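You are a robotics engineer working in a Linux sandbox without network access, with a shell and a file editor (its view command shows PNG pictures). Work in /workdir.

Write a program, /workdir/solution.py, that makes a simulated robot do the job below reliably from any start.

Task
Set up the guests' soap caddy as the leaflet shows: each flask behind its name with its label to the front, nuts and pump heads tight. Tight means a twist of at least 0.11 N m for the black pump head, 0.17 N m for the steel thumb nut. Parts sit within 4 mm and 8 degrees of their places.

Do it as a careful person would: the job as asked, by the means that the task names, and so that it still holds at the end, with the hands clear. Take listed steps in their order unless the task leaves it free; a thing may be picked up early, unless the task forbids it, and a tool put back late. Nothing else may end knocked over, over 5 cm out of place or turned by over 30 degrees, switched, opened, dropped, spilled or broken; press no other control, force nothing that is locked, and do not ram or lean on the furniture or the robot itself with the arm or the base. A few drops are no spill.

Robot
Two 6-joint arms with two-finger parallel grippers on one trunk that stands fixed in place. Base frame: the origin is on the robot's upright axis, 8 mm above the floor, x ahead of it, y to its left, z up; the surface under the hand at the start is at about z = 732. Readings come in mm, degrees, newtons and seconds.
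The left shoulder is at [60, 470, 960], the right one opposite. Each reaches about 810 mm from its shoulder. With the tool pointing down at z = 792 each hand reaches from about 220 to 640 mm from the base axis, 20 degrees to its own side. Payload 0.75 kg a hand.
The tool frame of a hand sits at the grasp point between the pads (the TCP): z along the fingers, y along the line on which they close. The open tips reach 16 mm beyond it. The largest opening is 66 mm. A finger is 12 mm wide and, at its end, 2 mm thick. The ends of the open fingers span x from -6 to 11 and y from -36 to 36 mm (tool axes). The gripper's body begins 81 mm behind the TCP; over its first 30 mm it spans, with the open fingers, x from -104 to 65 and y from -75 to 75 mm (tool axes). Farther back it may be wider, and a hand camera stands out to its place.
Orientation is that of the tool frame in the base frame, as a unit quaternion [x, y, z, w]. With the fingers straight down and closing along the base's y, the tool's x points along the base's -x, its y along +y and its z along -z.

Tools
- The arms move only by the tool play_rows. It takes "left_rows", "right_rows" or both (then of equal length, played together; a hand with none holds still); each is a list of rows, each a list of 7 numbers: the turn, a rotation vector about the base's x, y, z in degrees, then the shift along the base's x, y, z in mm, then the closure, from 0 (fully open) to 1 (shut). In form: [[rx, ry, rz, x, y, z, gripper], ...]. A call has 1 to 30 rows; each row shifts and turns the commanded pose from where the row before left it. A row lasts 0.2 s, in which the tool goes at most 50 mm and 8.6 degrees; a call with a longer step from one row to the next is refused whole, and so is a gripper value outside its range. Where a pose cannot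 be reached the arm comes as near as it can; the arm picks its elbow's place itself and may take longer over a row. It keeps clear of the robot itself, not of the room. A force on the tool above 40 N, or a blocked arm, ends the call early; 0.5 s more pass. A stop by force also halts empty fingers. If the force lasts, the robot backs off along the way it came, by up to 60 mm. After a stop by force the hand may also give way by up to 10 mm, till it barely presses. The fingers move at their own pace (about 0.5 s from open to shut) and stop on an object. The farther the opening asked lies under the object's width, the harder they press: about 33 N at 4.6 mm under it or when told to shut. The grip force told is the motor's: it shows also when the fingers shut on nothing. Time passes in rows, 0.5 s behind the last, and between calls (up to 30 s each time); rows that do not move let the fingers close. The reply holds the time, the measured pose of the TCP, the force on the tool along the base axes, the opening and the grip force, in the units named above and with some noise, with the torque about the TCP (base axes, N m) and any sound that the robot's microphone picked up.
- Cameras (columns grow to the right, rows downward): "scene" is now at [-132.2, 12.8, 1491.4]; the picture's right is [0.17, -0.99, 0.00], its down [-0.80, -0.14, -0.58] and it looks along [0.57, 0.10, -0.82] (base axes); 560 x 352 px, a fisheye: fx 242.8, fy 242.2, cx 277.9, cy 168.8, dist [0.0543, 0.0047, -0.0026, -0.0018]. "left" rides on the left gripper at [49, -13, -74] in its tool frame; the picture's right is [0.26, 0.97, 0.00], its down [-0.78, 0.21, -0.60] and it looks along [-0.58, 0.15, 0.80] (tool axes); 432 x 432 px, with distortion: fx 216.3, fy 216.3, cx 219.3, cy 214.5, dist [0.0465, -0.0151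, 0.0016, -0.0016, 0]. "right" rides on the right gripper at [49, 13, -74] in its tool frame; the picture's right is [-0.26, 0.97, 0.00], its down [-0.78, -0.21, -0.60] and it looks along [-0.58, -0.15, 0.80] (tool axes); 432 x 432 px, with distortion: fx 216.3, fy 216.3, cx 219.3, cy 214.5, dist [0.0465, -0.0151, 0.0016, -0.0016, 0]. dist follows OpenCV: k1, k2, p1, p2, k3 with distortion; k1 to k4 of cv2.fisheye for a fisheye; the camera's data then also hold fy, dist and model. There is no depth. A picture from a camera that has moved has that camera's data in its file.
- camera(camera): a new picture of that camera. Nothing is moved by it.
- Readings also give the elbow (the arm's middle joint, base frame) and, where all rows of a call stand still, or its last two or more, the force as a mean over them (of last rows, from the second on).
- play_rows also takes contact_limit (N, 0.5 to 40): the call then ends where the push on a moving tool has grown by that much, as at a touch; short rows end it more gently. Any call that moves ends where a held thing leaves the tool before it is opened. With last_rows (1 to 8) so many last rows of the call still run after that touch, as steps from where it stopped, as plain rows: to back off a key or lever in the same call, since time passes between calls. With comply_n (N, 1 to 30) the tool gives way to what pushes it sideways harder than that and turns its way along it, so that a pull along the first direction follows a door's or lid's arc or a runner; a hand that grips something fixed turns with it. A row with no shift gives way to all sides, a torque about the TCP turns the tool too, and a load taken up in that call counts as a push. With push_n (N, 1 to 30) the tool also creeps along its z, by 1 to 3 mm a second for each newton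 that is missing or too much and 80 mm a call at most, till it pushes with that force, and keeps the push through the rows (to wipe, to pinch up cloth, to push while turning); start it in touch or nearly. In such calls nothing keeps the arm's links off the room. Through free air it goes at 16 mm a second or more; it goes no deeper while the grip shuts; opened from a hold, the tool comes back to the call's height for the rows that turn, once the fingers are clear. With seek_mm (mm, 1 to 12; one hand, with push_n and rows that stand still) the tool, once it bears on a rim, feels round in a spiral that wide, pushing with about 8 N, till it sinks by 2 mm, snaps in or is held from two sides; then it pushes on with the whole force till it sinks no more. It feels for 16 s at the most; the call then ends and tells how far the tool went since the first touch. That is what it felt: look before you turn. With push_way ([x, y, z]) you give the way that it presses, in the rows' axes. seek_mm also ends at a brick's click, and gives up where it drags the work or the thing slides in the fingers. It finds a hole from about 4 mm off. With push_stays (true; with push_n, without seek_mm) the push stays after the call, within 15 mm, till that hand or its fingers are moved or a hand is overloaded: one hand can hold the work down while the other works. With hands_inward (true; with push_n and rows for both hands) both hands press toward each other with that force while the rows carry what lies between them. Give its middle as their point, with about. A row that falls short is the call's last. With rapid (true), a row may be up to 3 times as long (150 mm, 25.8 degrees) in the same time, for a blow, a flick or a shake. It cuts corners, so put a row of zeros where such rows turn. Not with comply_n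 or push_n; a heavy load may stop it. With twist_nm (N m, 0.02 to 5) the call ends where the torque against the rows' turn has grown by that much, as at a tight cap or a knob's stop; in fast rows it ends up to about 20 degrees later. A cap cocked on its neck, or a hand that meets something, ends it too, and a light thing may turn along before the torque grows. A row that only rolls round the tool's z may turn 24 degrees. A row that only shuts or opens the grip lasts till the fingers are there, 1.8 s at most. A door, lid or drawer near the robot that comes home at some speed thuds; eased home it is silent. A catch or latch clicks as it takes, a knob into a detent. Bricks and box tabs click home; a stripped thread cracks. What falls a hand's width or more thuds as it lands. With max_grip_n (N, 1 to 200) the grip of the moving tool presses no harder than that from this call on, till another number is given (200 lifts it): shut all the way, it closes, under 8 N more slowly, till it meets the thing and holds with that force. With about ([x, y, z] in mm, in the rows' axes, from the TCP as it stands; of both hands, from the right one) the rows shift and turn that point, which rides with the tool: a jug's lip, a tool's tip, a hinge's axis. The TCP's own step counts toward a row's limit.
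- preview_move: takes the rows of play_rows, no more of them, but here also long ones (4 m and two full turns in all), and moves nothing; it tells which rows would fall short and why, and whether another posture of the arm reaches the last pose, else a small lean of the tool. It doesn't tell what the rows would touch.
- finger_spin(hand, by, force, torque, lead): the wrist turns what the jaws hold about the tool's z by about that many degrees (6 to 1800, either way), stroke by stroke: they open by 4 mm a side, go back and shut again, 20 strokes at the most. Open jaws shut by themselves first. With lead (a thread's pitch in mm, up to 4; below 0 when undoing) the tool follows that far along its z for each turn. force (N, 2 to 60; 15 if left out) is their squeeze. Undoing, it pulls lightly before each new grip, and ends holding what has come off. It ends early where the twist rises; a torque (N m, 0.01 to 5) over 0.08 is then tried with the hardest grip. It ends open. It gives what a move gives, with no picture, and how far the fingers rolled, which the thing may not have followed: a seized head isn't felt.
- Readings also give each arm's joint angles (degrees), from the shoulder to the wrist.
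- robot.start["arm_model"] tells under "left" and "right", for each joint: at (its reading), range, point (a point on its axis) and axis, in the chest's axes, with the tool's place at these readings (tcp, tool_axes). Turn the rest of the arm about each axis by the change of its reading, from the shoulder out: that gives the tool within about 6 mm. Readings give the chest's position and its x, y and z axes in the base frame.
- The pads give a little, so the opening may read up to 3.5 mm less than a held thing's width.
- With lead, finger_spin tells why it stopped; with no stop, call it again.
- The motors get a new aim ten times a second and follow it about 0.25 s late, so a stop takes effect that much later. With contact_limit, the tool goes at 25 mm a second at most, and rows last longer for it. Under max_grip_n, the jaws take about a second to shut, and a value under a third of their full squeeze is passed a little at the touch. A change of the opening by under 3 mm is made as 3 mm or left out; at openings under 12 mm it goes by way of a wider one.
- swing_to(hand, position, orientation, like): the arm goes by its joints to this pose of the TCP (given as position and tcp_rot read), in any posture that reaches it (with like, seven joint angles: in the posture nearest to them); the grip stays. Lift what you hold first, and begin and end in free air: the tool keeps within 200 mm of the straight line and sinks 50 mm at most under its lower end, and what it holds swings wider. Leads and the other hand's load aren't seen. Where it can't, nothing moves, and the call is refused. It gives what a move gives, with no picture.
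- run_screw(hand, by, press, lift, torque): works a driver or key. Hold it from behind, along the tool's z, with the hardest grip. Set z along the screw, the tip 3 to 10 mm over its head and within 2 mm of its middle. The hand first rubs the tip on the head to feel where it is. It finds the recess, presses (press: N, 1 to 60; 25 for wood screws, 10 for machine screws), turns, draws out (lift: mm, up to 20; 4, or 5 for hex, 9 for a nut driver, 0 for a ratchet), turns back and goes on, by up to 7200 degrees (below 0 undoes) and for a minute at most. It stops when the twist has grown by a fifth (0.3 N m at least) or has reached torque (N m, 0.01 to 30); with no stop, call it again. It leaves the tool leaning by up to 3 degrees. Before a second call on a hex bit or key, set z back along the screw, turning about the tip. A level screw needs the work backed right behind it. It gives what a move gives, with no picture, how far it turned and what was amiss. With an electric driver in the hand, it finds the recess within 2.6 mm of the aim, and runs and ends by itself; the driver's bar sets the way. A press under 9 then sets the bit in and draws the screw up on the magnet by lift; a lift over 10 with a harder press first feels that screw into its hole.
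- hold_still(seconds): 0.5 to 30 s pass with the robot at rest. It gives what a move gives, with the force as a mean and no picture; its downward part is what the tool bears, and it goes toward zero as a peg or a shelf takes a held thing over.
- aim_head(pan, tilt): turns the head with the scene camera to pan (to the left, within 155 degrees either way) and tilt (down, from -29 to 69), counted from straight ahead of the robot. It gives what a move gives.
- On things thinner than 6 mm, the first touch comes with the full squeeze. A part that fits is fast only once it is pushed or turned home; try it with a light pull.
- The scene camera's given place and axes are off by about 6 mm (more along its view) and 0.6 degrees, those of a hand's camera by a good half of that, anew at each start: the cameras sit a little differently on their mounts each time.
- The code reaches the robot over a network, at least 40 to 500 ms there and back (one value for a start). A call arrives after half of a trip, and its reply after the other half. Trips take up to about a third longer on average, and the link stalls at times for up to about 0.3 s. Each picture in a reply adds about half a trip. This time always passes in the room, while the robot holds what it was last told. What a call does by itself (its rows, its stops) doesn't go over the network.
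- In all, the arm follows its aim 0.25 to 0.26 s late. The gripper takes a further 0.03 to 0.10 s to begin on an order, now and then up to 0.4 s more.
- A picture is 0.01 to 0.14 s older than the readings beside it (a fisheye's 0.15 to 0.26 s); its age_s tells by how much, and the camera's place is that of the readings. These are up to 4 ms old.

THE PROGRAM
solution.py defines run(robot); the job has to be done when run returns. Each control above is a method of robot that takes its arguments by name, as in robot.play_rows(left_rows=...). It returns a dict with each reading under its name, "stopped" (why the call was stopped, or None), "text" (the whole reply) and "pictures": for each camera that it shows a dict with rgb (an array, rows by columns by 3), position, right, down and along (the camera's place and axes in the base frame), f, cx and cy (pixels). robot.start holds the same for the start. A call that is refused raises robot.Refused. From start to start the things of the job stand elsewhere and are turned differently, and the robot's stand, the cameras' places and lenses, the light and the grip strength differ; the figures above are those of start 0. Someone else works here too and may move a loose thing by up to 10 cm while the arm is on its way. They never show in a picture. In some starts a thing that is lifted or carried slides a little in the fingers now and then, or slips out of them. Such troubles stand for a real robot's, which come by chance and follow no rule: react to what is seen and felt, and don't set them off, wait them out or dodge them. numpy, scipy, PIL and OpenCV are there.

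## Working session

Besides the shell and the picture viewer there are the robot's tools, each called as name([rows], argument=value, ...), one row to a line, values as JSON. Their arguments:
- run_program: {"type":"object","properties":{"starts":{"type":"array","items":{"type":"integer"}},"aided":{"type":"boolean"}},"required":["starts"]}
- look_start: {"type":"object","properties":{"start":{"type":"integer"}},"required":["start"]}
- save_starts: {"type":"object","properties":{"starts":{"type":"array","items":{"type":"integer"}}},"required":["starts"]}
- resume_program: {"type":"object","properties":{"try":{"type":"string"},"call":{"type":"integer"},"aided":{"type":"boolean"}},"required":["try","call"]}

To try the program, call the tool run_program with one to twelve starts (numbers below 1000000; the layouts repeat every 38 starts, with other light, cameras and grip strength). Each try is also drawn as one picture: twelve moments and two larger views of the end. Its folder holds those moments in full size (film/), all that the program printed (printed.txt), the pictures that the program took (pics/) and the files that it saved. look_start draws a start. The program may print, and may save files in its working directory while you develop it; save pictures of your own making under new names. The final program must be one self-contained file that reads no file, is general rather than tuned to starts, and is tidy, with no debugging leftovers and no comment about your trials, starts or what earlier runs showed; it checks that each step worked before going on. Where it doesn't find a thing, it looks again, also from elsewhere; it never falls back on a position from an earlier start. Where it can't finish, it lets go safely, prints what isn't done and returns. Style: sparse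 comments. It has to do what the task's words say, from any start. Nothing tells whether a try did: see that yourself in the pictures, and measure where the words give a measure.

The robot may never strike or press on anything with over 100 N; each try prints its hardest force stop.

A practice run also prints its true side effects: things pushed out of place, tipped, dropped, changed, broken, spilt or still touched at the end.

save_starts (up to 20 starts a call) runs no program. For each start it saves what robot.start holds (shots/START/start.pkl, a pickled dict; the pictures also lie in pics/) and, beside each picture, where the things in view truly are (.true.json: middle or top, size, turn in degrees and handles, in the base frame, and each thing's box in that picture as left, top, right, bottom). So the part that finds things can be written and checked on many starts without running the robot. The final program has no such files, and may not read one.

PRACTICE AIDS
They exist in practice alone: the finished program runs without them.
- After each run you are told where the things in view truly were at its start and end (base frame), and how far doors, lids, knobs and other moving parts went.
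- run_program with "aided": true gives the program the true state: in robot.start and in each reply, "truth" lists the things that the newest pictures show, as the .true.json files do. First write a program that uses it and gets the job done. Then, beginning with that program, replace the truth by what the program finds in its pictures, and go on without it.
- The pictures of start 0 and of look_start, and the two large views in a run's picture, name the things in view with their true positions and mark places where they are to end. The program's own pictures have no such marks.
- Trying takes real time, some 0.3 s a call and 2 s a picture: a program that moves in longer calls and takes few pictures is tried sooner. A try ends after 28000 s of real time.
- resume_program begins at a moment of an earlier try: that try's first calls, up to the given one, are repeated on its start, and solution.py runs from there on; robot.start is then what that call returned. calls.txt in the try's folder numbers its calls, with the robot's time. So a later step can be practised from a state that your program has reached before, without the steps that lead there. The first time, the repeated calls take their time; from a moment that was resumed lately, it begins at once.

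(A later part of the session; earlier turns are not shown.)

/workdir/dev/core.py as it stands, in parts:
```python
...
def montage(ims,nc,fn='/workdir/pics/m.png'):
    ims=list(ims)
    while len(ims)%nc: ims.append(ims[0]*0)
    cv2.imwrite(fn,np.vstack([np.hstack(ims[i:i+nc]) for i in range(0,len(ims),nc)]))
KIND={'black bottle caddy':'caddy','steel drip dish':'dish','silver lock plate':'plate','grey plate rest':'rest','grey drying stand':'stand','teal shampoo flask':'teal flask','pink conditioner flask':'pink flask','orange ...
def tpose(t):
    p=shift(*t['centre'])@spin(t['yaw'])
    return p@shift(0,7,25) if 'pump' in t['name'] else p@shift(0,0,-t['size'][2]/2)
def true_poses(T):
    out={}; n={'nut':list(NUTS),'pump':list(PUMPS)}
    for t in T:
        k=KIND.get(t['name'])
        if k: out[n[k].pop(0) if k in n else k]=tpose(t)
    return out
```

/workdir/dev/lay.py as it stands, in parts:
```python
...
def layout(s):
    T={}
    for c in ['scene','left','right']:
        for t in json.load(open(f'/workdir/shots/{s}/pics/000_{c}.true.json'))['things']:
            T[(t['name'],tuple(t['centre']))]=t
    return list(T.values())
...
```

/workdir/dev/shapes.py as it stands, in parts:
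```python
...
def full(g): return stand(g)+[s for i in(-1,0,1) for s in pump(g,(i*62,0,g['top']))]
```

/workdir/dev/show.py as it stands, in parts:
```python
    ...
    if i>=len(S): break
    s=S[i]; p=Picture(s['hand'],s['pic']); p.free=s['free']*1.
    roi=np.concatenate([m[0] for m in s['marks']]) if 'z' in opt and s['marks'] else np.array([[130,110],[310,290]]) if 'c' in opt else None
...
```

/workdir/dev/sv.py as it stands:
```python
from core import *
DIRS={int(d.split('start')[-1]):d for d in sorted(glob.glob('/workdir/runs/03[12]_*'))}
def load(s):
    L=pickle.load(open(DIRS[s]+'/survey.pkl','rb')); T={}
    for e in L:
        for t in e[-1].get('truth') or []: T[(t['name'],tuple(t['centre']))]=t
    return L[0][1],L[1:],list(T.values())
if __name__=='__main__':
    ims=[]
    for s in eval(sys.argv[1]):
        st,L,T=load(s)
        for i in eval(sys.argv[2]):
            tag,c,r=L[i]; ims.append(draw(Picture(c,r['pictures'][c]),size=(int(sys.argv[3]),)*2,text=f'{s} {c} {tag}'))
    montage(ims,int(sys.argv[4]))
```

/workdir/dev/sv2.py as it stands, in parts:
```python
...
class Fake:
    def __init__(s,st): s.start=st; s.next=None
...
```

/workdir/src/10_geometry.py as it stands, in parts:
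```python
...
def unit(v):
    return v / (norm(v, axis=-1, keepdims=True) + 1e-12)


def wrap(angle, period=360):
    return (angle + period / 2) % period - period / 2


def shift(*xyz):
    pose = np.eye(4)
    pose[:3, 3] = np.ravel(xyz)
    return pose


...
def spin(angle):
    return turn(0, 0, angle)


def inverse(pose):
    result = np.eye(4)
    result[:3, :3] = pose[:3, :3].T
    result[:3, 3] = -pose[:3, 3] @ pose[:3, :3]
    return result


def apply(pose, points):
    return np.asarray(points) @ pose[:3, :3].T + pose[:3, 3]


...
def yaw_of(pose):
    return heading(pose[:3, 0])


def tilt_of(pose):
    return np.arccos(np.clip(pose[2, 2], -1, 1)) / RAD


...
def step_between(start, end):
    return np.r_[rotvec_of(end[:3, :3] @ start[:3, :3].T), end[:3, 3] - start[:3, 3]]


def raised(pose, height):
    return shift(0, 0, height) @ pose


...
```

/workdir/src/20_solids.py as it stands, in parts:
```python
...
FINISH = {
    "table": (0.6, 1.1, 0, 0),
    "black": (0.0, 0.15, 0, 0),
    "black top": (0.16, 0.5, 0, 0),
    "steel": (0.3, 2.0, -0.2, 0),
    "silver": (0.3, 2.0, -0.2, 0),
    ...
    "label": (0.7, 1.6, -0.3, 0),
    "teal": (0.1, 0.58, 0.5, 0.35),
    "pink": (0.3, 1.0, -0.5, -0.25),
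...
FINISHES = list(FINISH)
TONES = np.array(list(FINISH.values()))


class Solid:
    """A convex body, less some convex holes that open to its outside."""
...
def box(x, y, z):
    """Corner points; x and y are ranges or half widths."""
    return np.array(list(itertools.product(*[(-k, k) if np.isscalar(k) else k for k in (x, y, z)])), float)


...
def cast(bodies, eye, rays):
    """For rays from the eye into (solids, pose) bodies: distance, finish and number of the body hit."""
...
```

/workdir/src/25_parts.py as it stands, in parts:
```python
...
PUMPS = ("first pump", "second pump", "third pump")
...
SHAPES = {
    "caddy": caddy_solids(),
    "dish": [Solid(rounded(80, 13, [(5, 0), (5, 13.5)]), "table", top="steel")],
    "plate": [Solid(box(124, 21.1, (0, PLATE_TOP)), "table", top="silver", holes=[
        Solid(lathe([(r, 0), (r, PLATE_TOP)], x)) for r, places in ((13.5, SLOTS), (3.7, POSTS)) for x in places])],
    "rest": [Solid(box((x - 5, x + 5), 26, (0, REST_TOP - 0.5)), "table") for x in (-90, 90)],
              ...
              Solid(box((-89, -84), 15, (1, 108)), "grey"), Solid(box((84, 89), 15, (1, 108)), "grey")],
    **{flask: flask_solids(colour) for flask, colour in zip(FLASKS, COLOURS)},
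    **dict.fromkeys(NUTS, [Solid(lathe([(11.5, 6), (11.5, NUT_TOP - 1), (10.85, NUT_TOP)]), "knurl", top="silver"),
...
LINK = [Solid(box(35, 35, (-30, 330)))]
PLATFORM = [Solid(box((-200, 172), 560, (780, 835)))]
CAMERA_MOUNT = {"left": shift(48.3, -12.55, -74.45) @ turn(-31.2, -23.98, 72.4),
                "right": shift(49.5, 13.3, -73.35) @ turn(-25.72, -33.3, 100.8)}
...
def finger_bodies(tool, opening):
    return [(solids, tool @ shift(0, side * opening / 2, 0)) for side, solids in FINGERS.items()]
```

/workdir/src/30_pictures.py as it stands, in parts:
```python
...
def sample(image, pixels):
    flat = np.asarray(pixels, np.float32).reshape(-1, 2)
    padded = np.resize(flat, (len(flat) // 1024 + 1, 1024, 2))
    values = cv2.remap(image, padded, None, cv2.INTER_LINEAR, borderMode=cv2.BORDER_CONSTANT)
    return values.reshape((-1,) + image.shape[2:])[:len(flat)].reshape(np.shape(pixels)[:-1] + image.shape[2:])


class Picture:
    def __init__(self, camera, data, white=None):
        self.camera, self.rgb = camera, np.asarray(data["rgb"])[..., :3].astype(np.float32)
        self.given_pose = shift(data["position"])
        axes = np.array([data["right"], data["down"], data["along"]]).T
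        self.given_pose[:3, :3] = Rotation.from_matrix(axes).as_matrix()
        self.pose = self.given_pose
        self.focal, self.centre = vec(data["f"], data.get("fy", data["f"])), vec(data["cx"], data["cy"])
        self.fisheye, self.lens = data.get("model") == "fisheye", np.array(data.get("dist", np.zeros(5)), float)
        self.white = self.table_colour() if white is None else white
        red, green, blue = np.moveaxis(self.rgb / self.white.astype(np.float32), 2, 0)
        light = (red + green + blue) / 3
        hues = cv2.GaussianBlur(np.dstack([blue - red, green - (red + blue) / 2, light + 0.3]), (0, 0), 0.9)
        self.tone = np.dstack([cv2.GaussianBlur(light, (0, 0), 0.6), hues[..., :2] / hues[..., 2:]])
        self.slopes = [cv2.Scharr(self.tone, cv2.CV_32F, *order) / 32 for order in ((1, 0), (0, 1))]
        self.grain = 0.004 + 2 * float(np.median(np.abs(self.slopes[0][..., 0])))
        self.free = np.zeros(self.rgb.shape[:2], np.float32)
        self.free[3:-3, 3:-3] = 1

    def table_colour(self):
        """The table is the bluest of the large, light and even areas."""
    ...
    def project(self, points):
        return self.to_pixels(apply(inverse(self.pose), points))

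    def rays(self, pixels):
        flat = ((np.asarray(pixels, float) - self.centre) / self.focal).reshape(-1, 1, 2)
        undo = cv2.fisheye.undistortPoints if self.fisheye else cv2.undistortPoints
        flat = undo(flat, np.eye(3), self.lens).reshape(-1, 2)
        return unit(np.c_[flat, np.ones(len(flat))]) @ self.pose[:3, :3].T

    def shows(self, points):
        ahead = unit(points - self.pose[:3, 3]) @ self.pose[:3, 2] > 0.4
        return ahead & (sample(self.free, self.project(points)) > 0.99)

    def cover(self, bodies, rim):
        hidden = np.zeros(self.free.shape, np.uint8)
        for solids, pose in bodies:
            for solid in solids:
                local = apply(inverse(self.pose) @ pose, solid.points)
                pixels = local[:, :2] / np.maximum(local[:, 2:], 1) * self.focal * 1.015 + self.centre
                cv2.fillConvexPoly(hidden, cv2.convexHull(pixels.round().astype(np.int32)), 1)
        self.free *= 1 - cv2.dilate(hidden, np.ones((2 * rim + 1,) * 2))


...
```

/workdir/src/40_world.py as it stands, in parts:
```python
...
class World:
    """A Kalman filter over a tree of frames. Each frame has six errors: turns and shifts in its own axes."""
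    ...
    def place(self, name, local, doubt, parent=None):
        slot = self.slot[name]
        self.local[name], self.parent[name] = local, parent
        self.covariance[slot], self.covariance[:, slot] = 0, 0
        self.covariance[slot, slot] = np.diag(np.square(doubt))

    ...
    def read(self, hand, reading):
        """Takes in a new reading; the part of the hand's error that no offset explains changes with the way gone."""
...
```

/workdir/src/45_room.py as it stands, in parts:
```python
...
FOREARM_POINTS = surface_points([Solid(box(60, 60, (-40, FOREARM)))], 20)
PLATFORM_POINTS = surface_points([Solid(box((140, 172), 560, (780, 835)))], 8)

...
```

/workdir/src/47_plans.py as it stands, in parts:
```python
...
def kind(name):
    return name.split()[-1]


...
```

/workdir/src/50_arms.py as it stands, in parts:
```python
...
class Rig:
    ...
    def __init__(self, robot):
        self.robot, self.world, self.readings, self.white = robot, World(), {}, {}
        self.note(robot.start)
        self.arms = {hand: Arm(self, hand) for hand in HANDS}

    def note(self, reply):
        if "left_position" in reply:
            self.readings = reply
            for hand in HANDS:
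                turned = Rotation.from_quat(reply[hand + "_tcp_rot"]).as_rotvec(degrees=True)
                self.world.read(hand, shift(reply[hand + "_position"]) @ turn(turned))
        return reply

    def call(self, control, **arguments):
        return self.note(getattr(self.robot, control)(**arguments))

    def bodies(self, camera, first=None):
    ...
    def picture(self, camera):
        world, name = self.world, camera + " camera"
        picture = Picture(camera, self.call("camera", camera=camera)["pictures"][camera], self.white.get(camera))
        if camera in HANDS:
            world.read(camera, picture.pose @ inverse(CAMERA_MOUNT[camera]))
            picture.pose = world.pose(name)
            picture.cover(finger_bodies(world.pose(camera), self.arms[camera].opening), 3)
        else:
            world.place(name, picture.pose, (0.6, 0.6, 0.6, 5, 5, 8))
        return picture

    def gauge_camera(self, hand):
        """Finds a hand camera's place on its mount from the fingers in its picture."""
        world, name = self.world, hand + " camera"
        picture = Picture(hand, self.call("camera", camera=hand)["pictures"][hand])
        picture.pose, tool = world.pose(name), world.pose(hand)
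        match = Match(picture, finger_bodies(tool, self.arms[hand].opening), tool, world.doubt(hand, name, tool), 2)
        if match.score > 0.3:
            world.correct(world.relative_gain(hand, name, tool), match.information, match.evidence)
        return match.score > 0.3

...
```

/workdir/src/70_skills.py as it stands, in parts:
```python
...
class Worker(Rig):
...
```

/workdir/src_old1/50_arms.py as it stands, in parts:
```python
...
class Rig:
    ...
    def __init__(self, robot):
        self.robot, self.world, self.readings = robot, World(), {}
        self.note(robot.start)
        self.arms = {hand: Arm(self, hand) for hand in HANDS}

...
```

View /workdir/pics/m.png

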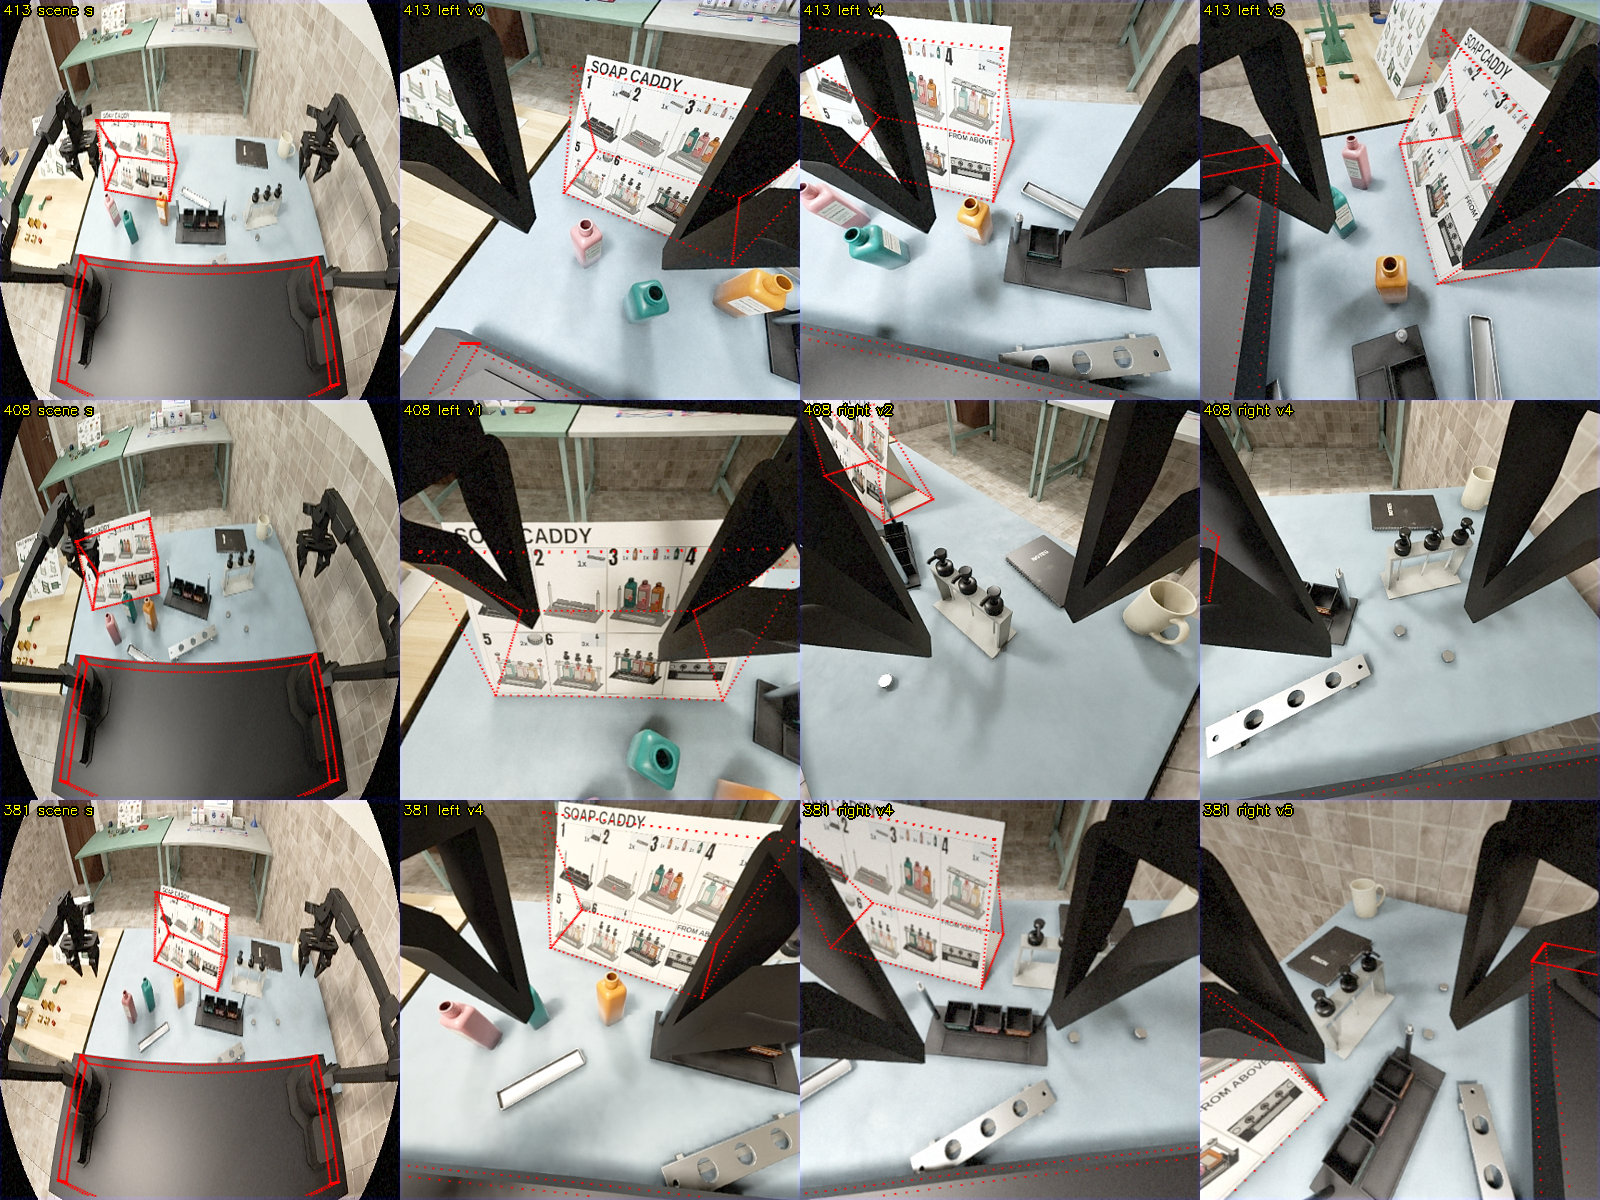

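```bash
cd /workdir; cat > dev/g_lines.py <<'E'
from sv import *
from scipy.ndimage import maximum_filter
def scan(p,F,A,B,C):
    g=np.stack(np.meshgrid(A,B,C,indexing='ij'),-1); P=F(g); px=p.project(P); d=unit(p.project(F(g+[0,0,1.]))-px); ok=p.shows(P)
    dx,dy=(sample(k[...,0].copy(),px) for k in p.slopes); a=np.abs(dx*d[...,1]-dy*d[...,0]); b=np.abs(dx*d[...,0]+dy*d[...,1])
    e=(a*a-b*b)/(a*a+b*b+.03**2); return (e*ok).sum(2),ok.sum(2)
R={}
G={'plat':(np.arange(130,200,1.),np.arange(720,900,2.),np.linspace(-500,500,40)),'leaf':(np.arange(-110,120,2.),np.arange(-10,300,2.),np.linspace(-200,200,16)),'side':(np.arange(560,720,2.),np.arange(720,900,2.),np.linspace(-100,160,14))}
for s in DIRS:
    st,L,T=load(s); P=pickle.load(open(DIRS[s]+'/poses.pkl','rb')); lf=[tpose(t) for t in T if t['name']=='soap caddy leaflet']
    for (tag,c,r),pose in zip(L,P):
        p=Picture(c,r['pictures'][c]); p.pose=pose
        if c!='scene': p.cover(finger_bodies(pose@inverse(CAMERA_MOUNT[c]),66),10)
        for k,F in [('plat',lambda g:g[...,[0,2,1]]),('side',lambda g:g[...,[2,0,1]])]+[('leaf',lambda g:apply(lf[0],g[...,[2,0,1]]))]*len(lf):
            R[k]=R.get(k,0)+np.array(scan(p,F,*G[k]))
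ims=[]
for k,(e,n) in R.items():
    m=e/(n+1); I=np.argwhere(m==maximum_filter(m,7)); I=I[np.argsort(-m[tuple(I.T)])[:6]]
    print(k,[(G[k][0][i],G[k][1][j],round(m[i,j],2)) for i,j in I])
    ims.append(cv2.resize(np.clip(m.T[::-1]/m.max()*255,0,255).astype(np.uint8),(330,400)))
montage(ims,3)
E
timeout 550 python3 dev/g_lines.py | sed 's/np.float64//g'
```

```text
plat [((146.0), (898.0), (0.83)), ((176.0), (834.0), (0.6)), ((192.0), (802.0), (0.57)), ((184.0), (816.0), (0.55)), ((176.0), (770.0), (0.46)), ((197.0), (786.0), (0.43))]
side [((614.0), (822.0), (0.66)), ((560.0), (882.0), (0.56)), ((682.0), (750.0), (0.53)), ((664.0), (744.0), (0.09)), ((580.0), (806.0), (0.09)), ((624.0), (754.0), (0.08))]
leaf [((58.0), (266.0), (0.9)), ((-96.0), (6.0), (0.8)), ((-26.0), (128.0), (0.51)), ((38.0), (242.0), (0.47)), ((-78.0), (46.0), (0.36)), ((-18.0), (150.0), (0.32))]
```

View /workdir/pics/m.png

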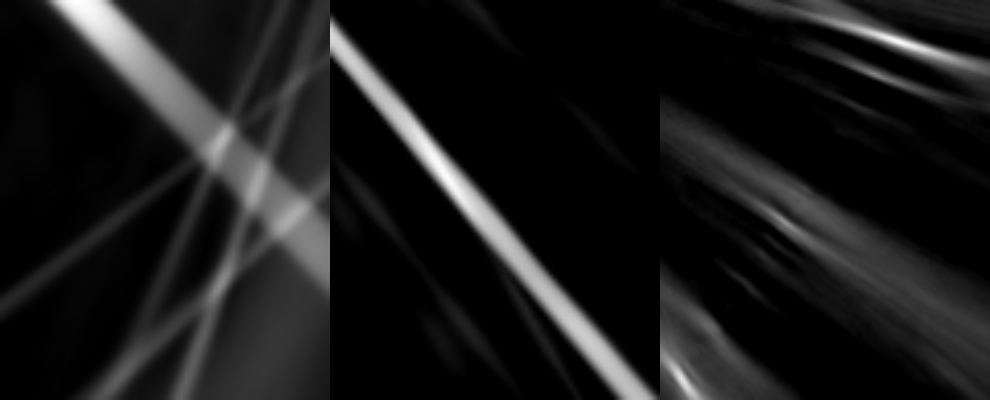

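```bash
cd /workdir; python3 - <<'E'
import sys; sys.path.insert(0,'/workdir/dev')
from sv import *
from lay import layout
for s in DIRS:
    st,L,T=load(s); A=true_poses(T); B=true_poses(layout(s%38))
    print(s,step_between(B['caddy'],A['caddy'])[2:],step_between(B['plate'],A['plate'])[2:5],'plate',A['plate'][:3,3],apply(A['plate'],CORNERS['plate'])[:,0].min().round(),[t['tilt'] for t in T if t['tilt'] and t['name'] in KIND])
E
```

```text
380 [ 0.  0.  0. -1.] [0. 0. 0.] plate [365.  10. 745.] 292.0 []
381 [0. 0. 1. 4.] [0. 0. 0.] plate [ 221. -102.  748.] 155.0 []
382 [0. 0. 0. 1.] [0. 0. 0.] plate [258. 136. 754.] 214.0 []
383 [ 0.  0.  0. -6.] [0. 0. 0.] plate [261. 100. 751.] 207.0 []
384 [0. 0. 0. 6.] [0. 0. 0.] plate [251.  21. 763.] 201.0 []
385 [0. 0. 0. 2.] [0. 0. 0.] plate [229. -47. 749.] 187.0 []
386 [  0. -55. -44.  15.] [  0. -55. -45.] plate [269. -27. 763.] 194.0 [99]
387 [ 0.  0.  0. -2.] [0. 0. 0.] plate [324. 141. 745.] 276.0 []
388 [  0.   0.   0. -10.] [0. 0. 0.] plate [298. -32. 753.] 248.0 []
389 [ 0.  0.  0. 11.] [0. 0. 0.] plate [ 251. -107.  756.] 215.0 []
390 [ 0.  0.  0. -4.] [0. 0. 0.] plate [252.  69. 756.] 204.0 []
391 [0. 0. 0. 4.] [0. 0. 0.] plate [252. 153. 757.] 208.0 []
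394 [0. 0. 0. 4.] [0. 0. 0.] plate [306. 151. 753.] 260.0 []
395 [ 0.  0.  0. 10.] [0. 0. 0.] plate [342. -21. 762.] 302.0 [99]
397 [  0. -52. -48.   7.] [  0. -52. -48.] plate [ 224. -126.  764.] 199.0 [99]
399 [0. 0. 0. 6.] [0. 0. 0.] plate [322. -14. 750.] 278.0 []
406 [ 0.  0.  0. -8.] [0. 0. 0.] plate [283. -35. 750.] 247.0 []
407 [0. 0. 0. 3.] [0. 0. 0.] plate [382.  23. 762.] 338.0 []
408 [ 0.  0.  0. -1.] [0. 0. 0.] plate [287.  26. 748.] 223.0 []
411 [ 0.  0.  0. 12.] [0. 0. 0.] plate [253.  46. 759.] 205.0 []
412 [  0. -41. -58.  -3.] [  0. -41. -58.] plate [244.  31. 744.] 180.0 [90]
413 [  0. -50.   1.  -5.] [  0. -50.   0.] plate [197. -15. 752.] 145.0 []
415 [0. 0. 0. 6.] [0. 0. 0.] plate [362.  15. 759.] 334.0 [99]
417 [  0.   0.   0. -11.] [0. 0. 0.] plate [288. -57. 745.] 258.0 [102]
```

```bash
cd /workdir; cp -r src src_old3; python3 - <<'E'
import re
def sub(f,a,b,n=1):
    s=open(f).read(); assert s.count(a)>=1,(f,a); open(f,'w').write(s.replace(a,b))
sub('src/25_parts.py','PLATFORM = [Solid(box((-200, 172), 560, (780, 835)))]','PLATFORM = [Solid(box((-200, 175), 610, (770, 834)))]')
sub('src/45_room.py','box((140, 172), 560, (780, 835))','box((130, 175), 610, (770, 834))')
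sub('src/25_parts.py','''    **{flask: flask''','''    "leaflet": [Solid(np.r_[box(210, 96.5, (0, 3)), box(210, (57,), (265,))], "paper")],
    **{flask: flask''')
sub('src/20_solids.py','''    "teal": (0.1''','''    "paper": (1.11, 2.0, -0.2, 0),
    "teal": (0.1''')
sub('src/30_pictures.py','''    def __init__(self, camera, data, white=None):
        self.camera, self.rgb = camera, np.asarray(data["rgb"])[..., :3].astype(np.float32)''','''    def __init__(self, camera, reply):
        data = reply["pictures"][camera]
        self.camera, self.reply, self.rgb = camera, reply, np.asarray(data["rgb"])[..., :3].astype(np.float32)''')
sub('src/30_pictures.py','''        self.white = self.table_colour() if white is None else white
        red, green, blue = np.moveaxis(self.rgb / self.white.astype(np.float32), 2, 0)''','''        red, green, blue = np.moveaxis(self.rgb / self.table_colour().astype(np.float32), 2, 0)''')
sub('src/30_pictures.py','''    def cover(self, bodies, rim):''','''    def tint(self, finish):
        """From 0 to 1, how much each pixel looks like a finish."""
        return np.clip(self.tone @ np.float32(TINTS[finish][:3]) + TINTS[finish][3], 0, 1)

    def cover(self, bodies, rim):''')
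sub('src/20_solids.py','''TONES = np.array(list(FINISH.values()))
''','''TONES = np.array(list(FINISH.values()))
# Weights of brightness, blueness and greenness, and a bias.
TINTS = {"black": (-4, 0, 0, 2.2), "teal": (0, 0, 12.5, -0.75), "pink": (0, 6, -25, -0.25), "orange": (0, -5, 7.5, -1.6)}
''')
sub('src/50_arms.py','self.robot, self.world, self.readings, self.white = robot, World(), {}, {}','self.robot, self.world, self.readings = robot, World(), {}')
sub('src/50_arms.py','''        world, name = self.world, camera + " camera"
        picture = Picture(camera, self.call("camera", camera=camera)["pictures"][camera], self.white.get(camera))
        if camera in HANDS:
            world.read(camera, picture.pose @ inverse(CAMERA_MOUNT[camera]))
            picture.pose = world.pose(name)
            picture.cover(finger_bodies(world.pose(camera), self.arms[camera].opening), 3)
        else:
            world.place(name, picture.pose, (0.6, 0.6, 0.6, 5, 5, 8))
        return picture
''','''        picture = Picture(camera, self.call("camera", camera=camera))
        if camera in HANDS:
            self.recall(picture)
            picture.cover(finger_bodies(self.world.pose(camera), self.arms[camera].opening), 3)
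        else:
            self.world.place("scene camera", picture.pose, (0.6, 0.6, 0.6, 5, 5, 8))
        return picture

    def recall(self, picture):
        """Puts the arms in the filter where they were for a picture."""
        self.note(picture.reply)
        if picture.camera in HANDS:
            self.world.read(picture.camera, picture.given_pose @ inverse(CAMERA_MOUNT[picture.camera]))
        picture.pose = self.world.pose(picture.camera + " camera")
        return picture
''')
sub('src/50_arms.py','Picture(hand, self.call("camera", camera=hand)["pictures"][hand])','Picture(hand, self.call("camera", camera=hand))')
sub('dev/sv.py',"Picture(c,r['pictures'][c])","Picture(c,r)")
sub('dev/show.py',"Picture(s['hand'],s['pic'])","Picture(s['hand'],{'pictures':{s['hand']:s['pic']}})")
E
cat > src/48_search.py <<'E'
# ---------------------------------------------------------------- searching the table

CELL = 3
GRID = np.stack(np.mgrid[120:930:CELL, -660:720:CELL], axis=-1).astype(np.float32)
SYMMETRY = {"dish": 180, "plate": 180, "rest": 180, "stand": 180, "flask": 90, "nut": 1}


def tint_of(name):
    finish = FINISHES[SHAPES[name][0].finish]
    return finish if finish in TINTS else None


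def depth_map(picture, bodies):
    rows, columns = picture.free.shape
    pixels = np.stack(np.meshgrid(np.arange(1.5, columns, 4), np.arange(1.5, rows, 4)), axis=-1)
    depth = cast(bodies, picture.pose[:3, 3], picture.rays(pixels))[0].reshape(pixels.shape[:2])
    return cv2.resize(np.minimum(depth, 1500).astype(np.float32), (columns, rows), interpolation=cv2.INTER_NEAREST)


def plan_view(picture, depth, tint, height):
    """A picture laid on the grid at a height: where it shows, and its tint or its edges' doubled angles."""
    points = np.dstack([GRID, np.full(GRID.shape[:2], height, np.float32)])
    pixels = picture.project(points).astype(np.float32)
    shown = picture.shows(points) & (sample(depth, pixels) > norm(points - picture.pose[:3, 3], axis=2) - 5)
    if tint:
        return shown, shown * sample(picture.tint(tint), pixels)
    tone = sample(picture.tone, cv2.resize(pixels, None, fx=2, fy=2)) * np.float32([1, 2, 2])
    slope = (cv2.Scharr(tone, cv2.CV_32F, 0, 1) + 1j * cv2.Scharr(tone, cv2.CV_32F, 1, 0)) / 32
    edges = np.sum(slope ** 2, axis=2) / (np.sum(np.abs(slope) ** 2, axis=2) + (0.012 + picture.grain) ** 2)
    return shown, shown * edges.reshape(len(GRID), 2, -1, 2).mean((1, 3))


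def stencil(name, attitude):
    """Level layers of points, with weights for a tint or with doubled angles for edges."""
    tint, solids = tint_of(name), SHAPES[name]
    if tint:
        solids = [solid for solid in solids if FINISHES[solid.finish] == tint]
        corners = apply(attitude, np.concatenate([solid.points for solid in solids]))
        low, high = corners.min(0), corners.max(0)
        plane = np.stack(np.mgrid[low[0] - 12:high[0] + 12:1.5, low[1] - 12:high[1] + 12:1.5, 0:1], axis=-1)[:, :, 0]
        for height in low[2] + (high[2] - low[2]) * vec(0.12, 0.38, 0.64, 0.9):
            own = apply(inverse(attitude), plane + height * UP)
            inside = np.any([(own @ solid.planes[:, :3].T + solid.planes[:, 3]).max(2) < 0 for solid in solids], axis=0)
            around = cv2.distanceTransform(np.uint8(~inside), cv2.DIST_L2, 3) < 7
            yield height, plane[around], np.where(inside, 0.25 / inside.sum(), -0.25 / np.sum(around & ~inside))[around]
        return
    ends = apply(attitude, np.concatenate([solid.edges(apply(inverse(attitude), 1e4 * UP)) for solid in solids]))
    ends = ends[np.abs(ends[:, 0, 2] - ends[:, 1, 2]) < 0.5]
    lines = [np.linspace(a, b, int(norm(a - b)) + 2) for a, b in ends]
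    points, ways = np.concatenate([line[1:] for line in lines]), np.concatenate([np.diff(line, axis=0) for line in lines])
    weights = (unit(ways) @ [1, 1j, 0]) ** 2 * norm(ways, axis=1) / norm(ways, axis=1).sum()
    for height in np.unique(points[:, 2].round()):
        layer = points[:, 2].round() == height
        if layer.mean() > 0.15:
            yield height, points[layer], weights[layer]


def likely_poses(views, floor, name, attitude, count):
    """The places on the table where a thing in this attitude agrees best with (picture, depth map) views."""
    tint, layers, peaks = tint_of(name), [], []
    for height, points, weights in stencil(name, attitude):
        shown, cue = (sum(k) for k in zip(*[plan_view(*view, tint, floor + height) for view in views]))
        layers.append((points, weights, [cv2.GaussianBlur(np.float32(k), (0, 0), 0.6) for k in (cue.real, cue.imag, shown)]))
    radius = max(norm(points[:, :2], axis=1).max() for points, _, _ in layers)
    period, half = SYMMETRY.get(kind(name), 360) if tilt_of(attitude) < 5 else 360, int(radius / CELL) + 1
    for yaw in np.linspace(0, period, int(period * RAD * radius / (10 if tint else 5 + radius / 60)) + 1, endpoint=False):
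        score = np.zeros(GRID.shape[:2], np.float32)
        for points, weights, fields in layers:
            cells = tuple(np.rint(apply(spin(yaw), points)[:, :2].T / CELL).astype(int) + half)
            turned = weights * np.exp(2j * yaw * RAD * (not tint))
            for field, values in zip(fields, (turned.real, turned.imag, -0.08 * np.abs(weights))):
                kernel = np.zeros((2 * half + 1,) * 2, np.float32)
                np.add.at(kernel, cells, values)
                score += cv2.filter2D(field, -1, kernel, borderType=cv2.BORDER_CONSTANT) if values.any() else 0
        for _ in range(count):
            i, j = np.unravel_index(score.argmax(), score.shape)
            peaks.append((score[i, j], GRID[i, j], yaw))
            score[max(i - 6, 0):i + 7, max(j - 6, 0):j + 7] = 0
    chosen = []
    for score, point, yaw in sorted(peaks, key=lambda peak: -peak[0]):
        if all(norm(point - at) > max(radius / 2, 18) or abs(wrap(yaw - turned, period)) > 30 for _, at, turned in chosen):
            chosen.append((score, point, yaw))
    return [(score, shift(*point, 0) @ spin(yaw) @ attitude) for score, point, yaw in chosen[:count]]
E
cat > dev/t_det.py <<'E'
from sv2 import *
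def T2P(T):
    P=true_poses([t for t in T if not t['tilt']])
    for t in T:
        if t['name']=='soap caddy leaflet': P['leaflet']=tpose(t)
    return P
def err(P,name,pose):
    c=[p for k,p in P.items() if k==name or kind(k)==kind(name)!='flask']
    if not c: return np.full(3,np.nan)
    p=min(c,key=lambda p:norm(p[:3,3]-pose[:3,3])); return vec(norm((p-pose)[:2,3]),pose[2,3]-p[2,3],wrap(yaw_of(pose)-yaw_of(p),SYMMETRY.get(kind(name),360)))
if __name__=='__main__':
  for s in eval(sys.argv[1]):
    st,L,T=load(s); f=Fake(st); rig=Worker(f); w=rig.world; P=T2P(T); z=P['caddy'][2,3]; Q=pickle.load(open(DIRS[s]+'/poses.pkl','rb')); V=[]
    for (tag,c,r),q in zip(L,Q):
        f.next=r
        if tag=='v0': rig.gauge_camera(c)
        if tag=='v1': continue
        p=rig.picture(c)
        if c!='scene': p.pose=q
        V.append((p,depth_map(p,rig.bodies(c))))
    out=[]
    for name,h in eval(sys.argv[2]):
        t0=time.time(); C=likely_poses(V[:1] if name=='caddy' else V,735 if name=='caddy' else z,name,shift(0,0,h),4)
        E=[err(P,name,raised(p,z)) for _,p in C]
        out.append(name[:4]+':'+' '.join(f'{c[0]:.2f}'+('*' if e[0]<(25 if name in('caddy','leaflet') else 8) and abs(e[2])<(30 if name in PUMPS else 12) else '') for c,e in zip(C,E))+f' ({time.time()-t0:.0f}s)')
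    print(s,' | '.join(out),flush=True)
E
A="[('caddy',0),('leaflet',0),('pink flask',0),('dish',0),('plate',14),('stand',0),('first nut',0),('first pump',114)]"
(timeout 550 python3 dev/t_det.py "list(DIRS)[:12]" "$A" > dev/o1.txt 2>&1 &) ; time timeout 550 python3 dev/t_det.py "list(DIRS)[12:]" "$A"; sleep 8; cat dev/o1.txt
```

```text
394 cadd:0.26 0.24 0.23 0.23 (5s) | leaf:0.46 0.42 0.40 0.37 (8s) | pink:0.63 0.61* 0.38 0.33 (1s) | dish:1.13 1.12 1.03 0.91 (2s) | plat:0.42 0.38 0.30 0.28 (4s) | stan:0.50 0.49 0.37 0.35 (3s) | firs:0.70 0.66 0.65 0.64 (2s) | firs:0.67 0.65 0.65 0.63 (2s)
395 cadd:0.28 0.26 0.25 0.24 (4s) | leaf:0.41 0.37 0.35 0.32 (7s) | pink:0.72* 0.62 0.37 0.24 (1s) | dish:1.19 0.95 0.94 0.94 (2s) | plat:0.37 0.34 0.32 0.31 (4s) | stan:0.46 0.43 0.42 0.39 (3s) | firs:0.71 0.66 0.64 0.63 (2s) | firs:1.15 1.14* 1.11 1.10 (2s)
397 cadd:0.22 0.22 0.21 0.20 (5s) | leaf:0.43 0.42 0.40 0.39 (8s) | pink:0.88* 0.87 0.34 0.22 (1s) | dish:1.01 1.01 0.99 0.91 (2s) | plat:0.41 0.32 0.29 0.29 (4s) | stan:0.47 0.46 0.41 0.38 (4s) | firs:0.84 0.65 0.63 0.63 (3s) | firs:0.79* 0.72 0.70 0.69 (2s)
399 cadd:0.23 0.22 0.18* 0.16 (5s) | leaf:0.47 0.47 0.44 0.36 (8s) | pink:0.84* 0.75 0.00 0.00 (1s) | dish:1.39 1.33 1.19 1.10 (2s) | plat:0.51 0.46 0.42 0.33 (4s) | stan:0.57 0.52 0.48 0.43 (4s) | firs:0.74 0.65 0.64 0.63 (2s) | firs:1.25 1.25 1.20 1.20 (2s)
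406 cadd:0.23 0.20 0.19 0.18 (5s) | leaf:0.43 0.38 0.33 0.31 (8s) | pink:0.90* 0.83 0.39 0.25 (2s) | dish:1.14 0.96 0.89 0.89 (2s) | plat:0.39 0.33 0.31 0.27 (4s) | stan:0.50 0.49 0.39 0.37 (4s) | firs:0.78 0.73 0.57 0.56 (3s) | firs:1.17* 1.14 1.13 1.12 (2s)
407 cadd:0.22 0.21 0.20 0.20 (5s) | leaf:0.40 0.35 0.33 0.31 (8s) | pink:0.66* 0.63 0.00 0.00 (1s) | dish:1.19 1.10 0.90 0.86 (2s) | plat:0.43 0.32 0.30 0.22 (4s) | stan:0.40 0.34 0.33 0.32 (4s) | firs:0.66 0.62 0.54 0.54 (3s) | firs:1.40 1.38* 1.36 1.34 (2s)
408 cadd:0.16 0.15 0.15 0.15 (5s) | leaf:0.44 0.37 0.37 0.37 (9s) | pink:0.42* 0.38 0.15 0.11 (1s) | dish:0.96 0.94 0.88 0.79 (2s) | plat:0.32 0.30 0.29 0.23 (4s) | stan:0.52 0.40 0.32 0.31 (4s) | firs:0.73 0.73 0.71 0.60 (3s) | firs:0.96* 0.95* 0.91 0.88 (2s)
411 cadd:0.25 0.23 0.17 0.17 (5s) | leaf:0.41 0.36 0.34 0.34 (8s) | pink:0.75* 0.64 0.32 0.12 (1s) | dish:1.37 1.24 0.84 0.77 (2s) | plat:0.33 0.33 0.32 0.32 (4s) | stan:0.75 0.42 0.32 0.24 (4s) | firs:0.55 0.54 0.47 0.46 (3s) | firs:1.12 1.11 1.11* 1.07 (2s)
412 cadd:0.20 0.18 0.18 0.16* (5s) | leaf:0.43 0.38 0.36 0.35 (8s) | pink:0.40 0.35 0.10 0.00 (1s) | dish:0.90 0.88 0.86 0.85 (2s) | plat:0.36 0.34 0.33 0.28 (4s) | stan:0.35 0.35 0.34 0.33 (4s) | firs:0.82 0.70 0.65 0.64 (3s) | firs:1.24* 1.24 1.23 1.23 (2s)
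413 cadd:0.27 0.24 0.22 0.21 (5s) | leaf:0.40 0.39 0.38 0.38 (7s) | pink:0.43 0.39 0.00 0.00 (1s) | dish:1.09 1.07 1.02 0.92 (2s) | plat:0.33 0.28 0.27 0.26 (4s) | stan:0.44 0.41 0.38 0.38 (3s) | firs:0.67 0.66 0.65 0.60 (2s) | firs:1.02* 0.99 0.99* 0.99 (2s)
415 cadd:0.22 0.22 0.19 0.18 (5s) | leaf:0.43 0.37 0.36 0.35 (9s) | pink:0.89 0.85* 0.58 0.40 (1s) | dish:1.43 1.33 1.26 1.12 (2s) | plat:0.63 0.55 0.43 0.39 (4s) | stan:0.59 0.49 0.45 0.44 (4s) | firs:0.69 0.67 0.64 0.64 (3s) | firs:0.81* 0.81* 0.79 0.77 (2s)
417 cadd:0.22 0.21 0.21 0.20 (5s) | leaf:0.49 0.46 0.38 0.38 (8s) | pink:0.61* 0.53 0.00 0.00 (2s) | dish:1.11 1.10 1.04 0.96 (2s) | plat:0.43 0.37 0.33 0.29 (4s) | stan:0.53 0.44 0.41 0.41 (4s) | firs:0.92 0.63 0.59 0.58 (3s) | firs:1.21* 1.18 1.17 1.16 (2s)
380 cadd:0.20 0.20 0.18 0.17 (5s) | leaf:0.37 0.34 0.32 0.31 (8s) | pink:0.70* 0.67 0.34 0.10 (1s) | dish:1.09 0.95 0.92 0.92 (2s) | plat:0.29 0.28 0.25 0.22 (4s) | stan:0.37 0.35 0.32 0.31 (3s) | firs:0.76 0.69 0.64 0.58 (2s) | firs:1.39 1.36* 1.34 1.33 (2s)
381 cadd:0.28 0.26 0.25 0.24 (4s) | leaf:0.35 0.33 0.31 0.29 (7s) | pink:0.88* 0.81 0.41 0.32 (1s) | dish:0.97 0.95 0.88 0.87 (2s) | plat:0.36 0.34 0.33 0.31 (4s) | stan:0.40 0.36 0.35 0.34 (3s) | firs:0.55 0.54 0.53 0.52 (2s) | firs:1.06 1.05 1.04 1.02 (2s)
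382 cadd:0.26 0.25 0.24 0.23 (5s) | leaf:0.40 0.39 0.38 0.37 (8s) | pink:0.46 0.40 0.15 0.13 (2s) | dish:0.95 0.93 0.88 0.87 (2s) | plat:0.32 0.31 0.30 0.28 (4s) | stan:0.44 0.40 0.38 0.30 (4s) | firs:0.76 0.75 0.63 0.60 (3s) | firs:1.19* 1.13 1.13 1.12 (2s)
383 cadd:0.24 0.23 0.17* 0.16 (5s) | leaf:0.50 0.46 0.41 0.40 (9s) | pink:0.33 0.28* 0.27 0.21 (1s) | dish:1.03 0.92 0.86 0.84 (2s) | plat:0.50 0.30 0.30 0.29 (4s) | stan:0.51 0.45 0.44 0.43 (4s) | firs:0.83 0.76 0.66 0.64 (3s) | firs:0.79 0.79 0.78 0.78 (2s)
384 cadd:0.20 0.18 0.17 0.16 (5s) | leaf:0.40 0.36 0.31 0.29 (8s) | pink:0.59 0.50 0.24 0.23 (1s) | dish:0.73 0.69 0.67 0.67 (2s) | plat:0.23 0.23 0.22 0.21 (4s) | stan:0.33 0.30 0.30 0.28 (4s) | firs:0.57 0.48 0.47 0.45 (3s) | firs:0.83* 0.80 0.78 0.77 (2s)
385 cadd:0.22 0.21 0.17* 0.17 (5s) | leaf:0.28 0.26 0.22 0.21 (8s) | pink:0.72 0.65 0.02 0.01 (1s) | dish:1.03 0.88 0.68 0.68 (2s) | plat:0.40 0.24 0.23 0.22 (4s) | stan:0.35 0.29 0.26 0.23 (4s) | firs:0.69 0.65 0.55 0.51 (3s) | firs:0.94* 0.90 0.90* 0.90 (2s)
386 cadd:0.23 0.21 0.19 0.18 (5s) | leaf:0.39 0.37 0.29 0.29 (8s) | pink:0.92 0.90 0.30 0.23 (1s) | dish:0.99 0.89 0.84 0.74 (2s) | plat:0.32 0.25 0.25 0.24 (4s) | stan:0.44 0.39 0.34 0.30 (4s) | firs:0.90 0.58 0.56 0.53 (3s) | firs:1.28* 1.26 1.23 1.21 (2s)
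387 cadd:0.29 0.27 0.23 0.19 (5s) | leaf:0.58 0.52 0.47 0.46 (8s) | pink:0.46* 0.42 0.16 0.15 (2s) | dish:0.99 0.89 0.84 0.81 (2s) | plat:0.37 0.24 0.24 0.23 (4s) | stan:0.43 0.38 0.36 0.31 (4s) | firs:0.65 0.56 0.54 0.53 (3s) | firs:0.79 0.72 0.67 0.66 (2s)
388 cadd:0.21 0.20 0.20 0.19 (5s) | leaf:0.37 0.35 0.32 0.31 (8s) | pink:0.43 0.39 0.00 0.00 (2s) | dish:0.99 0.97 0.89 0.82 (2s) | plat:0.32 0.25 0.24 0.21 (4s) | stan:0.46 0.38 0.37 0.36 (4s) | firs:0.58 0.51 0.50 0.44 (3s) | firs:0.74* 0.71 0.71 0.70 (2s)
389 cadd:0.24 0.23 0.22 0.19 (4s) | leaf:0.49 0.43 0.42 0.41 (7s) | pink:0.68 0.58 0.50 0.24 (1s) | dish:1.15 1.09 1.09 1.02 (2s) | plat:0.34 0.33 0.33 0.32 (4s) | stan:0.65 0.59 0.48 0.36 (3s) | firs:0.90 0.89 0.64 0.59 (2s) | firs:0.71 0.70* 0.69* 0.67 (2s)
390 cadd:0.26 0.23 0.20 0.20 (5s) | leaf:0.51 0.42 0.41 0.40 (8s) | pink:0.60 0.53 0.45 0.42 (1s) | dish:1.87 1.58 0.85 0.74 (2s) | plat:0.46 0.36 0.35 0.33 (4s) | stan:0.58 0.56 0.49 0.44 (4s) | firs:0.68 0.61 0.50 0.49 (3s) | firs:1.22 1.21* 1.20 1.18* (2s)
391 cadd:0.19 0.19 0.17 0.17 (5s) | leaf:0.41 0.33 0.32 0.32 (9s) | pink:0.61 0.55 0.31 0.19 (2s) | dish:0.98 0.94 0.91 0.88 (2s) | plat:0.44 0.36 0.31 0.29 (5s) | stan:0.43 0.39 0.34 0.32 (4s) | firs:0.77 0.70 0.57 0.55 (3s) | firs:1.24* 1.19 1.19 1.19 (2s)
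real	5m47.239s
user	5m39.665s
sys	0m3.312s
```

```bash
cd /workdir; cat > dev/t_pv.py <<'E'
from t_det import *
s=int(sys.argv[1])
st,L,T=load(s); f=Fake(st); rig=Worker(f); w=rig.world; P=T2P(T); z=P['caddy'][2,3]; Q=pickle.load(open(DIRS[s]+'/poses.pkl','rb')); V=[]
for (tag,c,r),q in zip(L,Q):
    f.next=r
    if tag=='v0': rig.gauge_camera(c)
    if tag=='v1': continue
    p=rig.picture(c)
    if c!='scene': p.pose=q
    V.append((p,depth_map(p,rig.bodies(c))))
ims=[]
def im(a): return cv2.resize(np.clip(a*255,0,255).astype(np.uint8)[::-1,::-1],None,fx=1.5,fy=1.5)
sh,cue=plan_view(*V[0],'black',740); ims+=[im(cue*.8+sh*.2)]
sh,cue=(sum(k) for k in zip(*[plan_view(*v,None,z+14) for v in V])); ims+=[im(sh/8),im(abs(cue)/3)]
sh,cue=(sum(k) for k in zip(*[plan_view(*v,'pink',z+54) for v in V])); ims+=[im(cue/5)]
montage(ims,2)
E
python3 dev/t_pv.py 394
```

```text
(no output)
```

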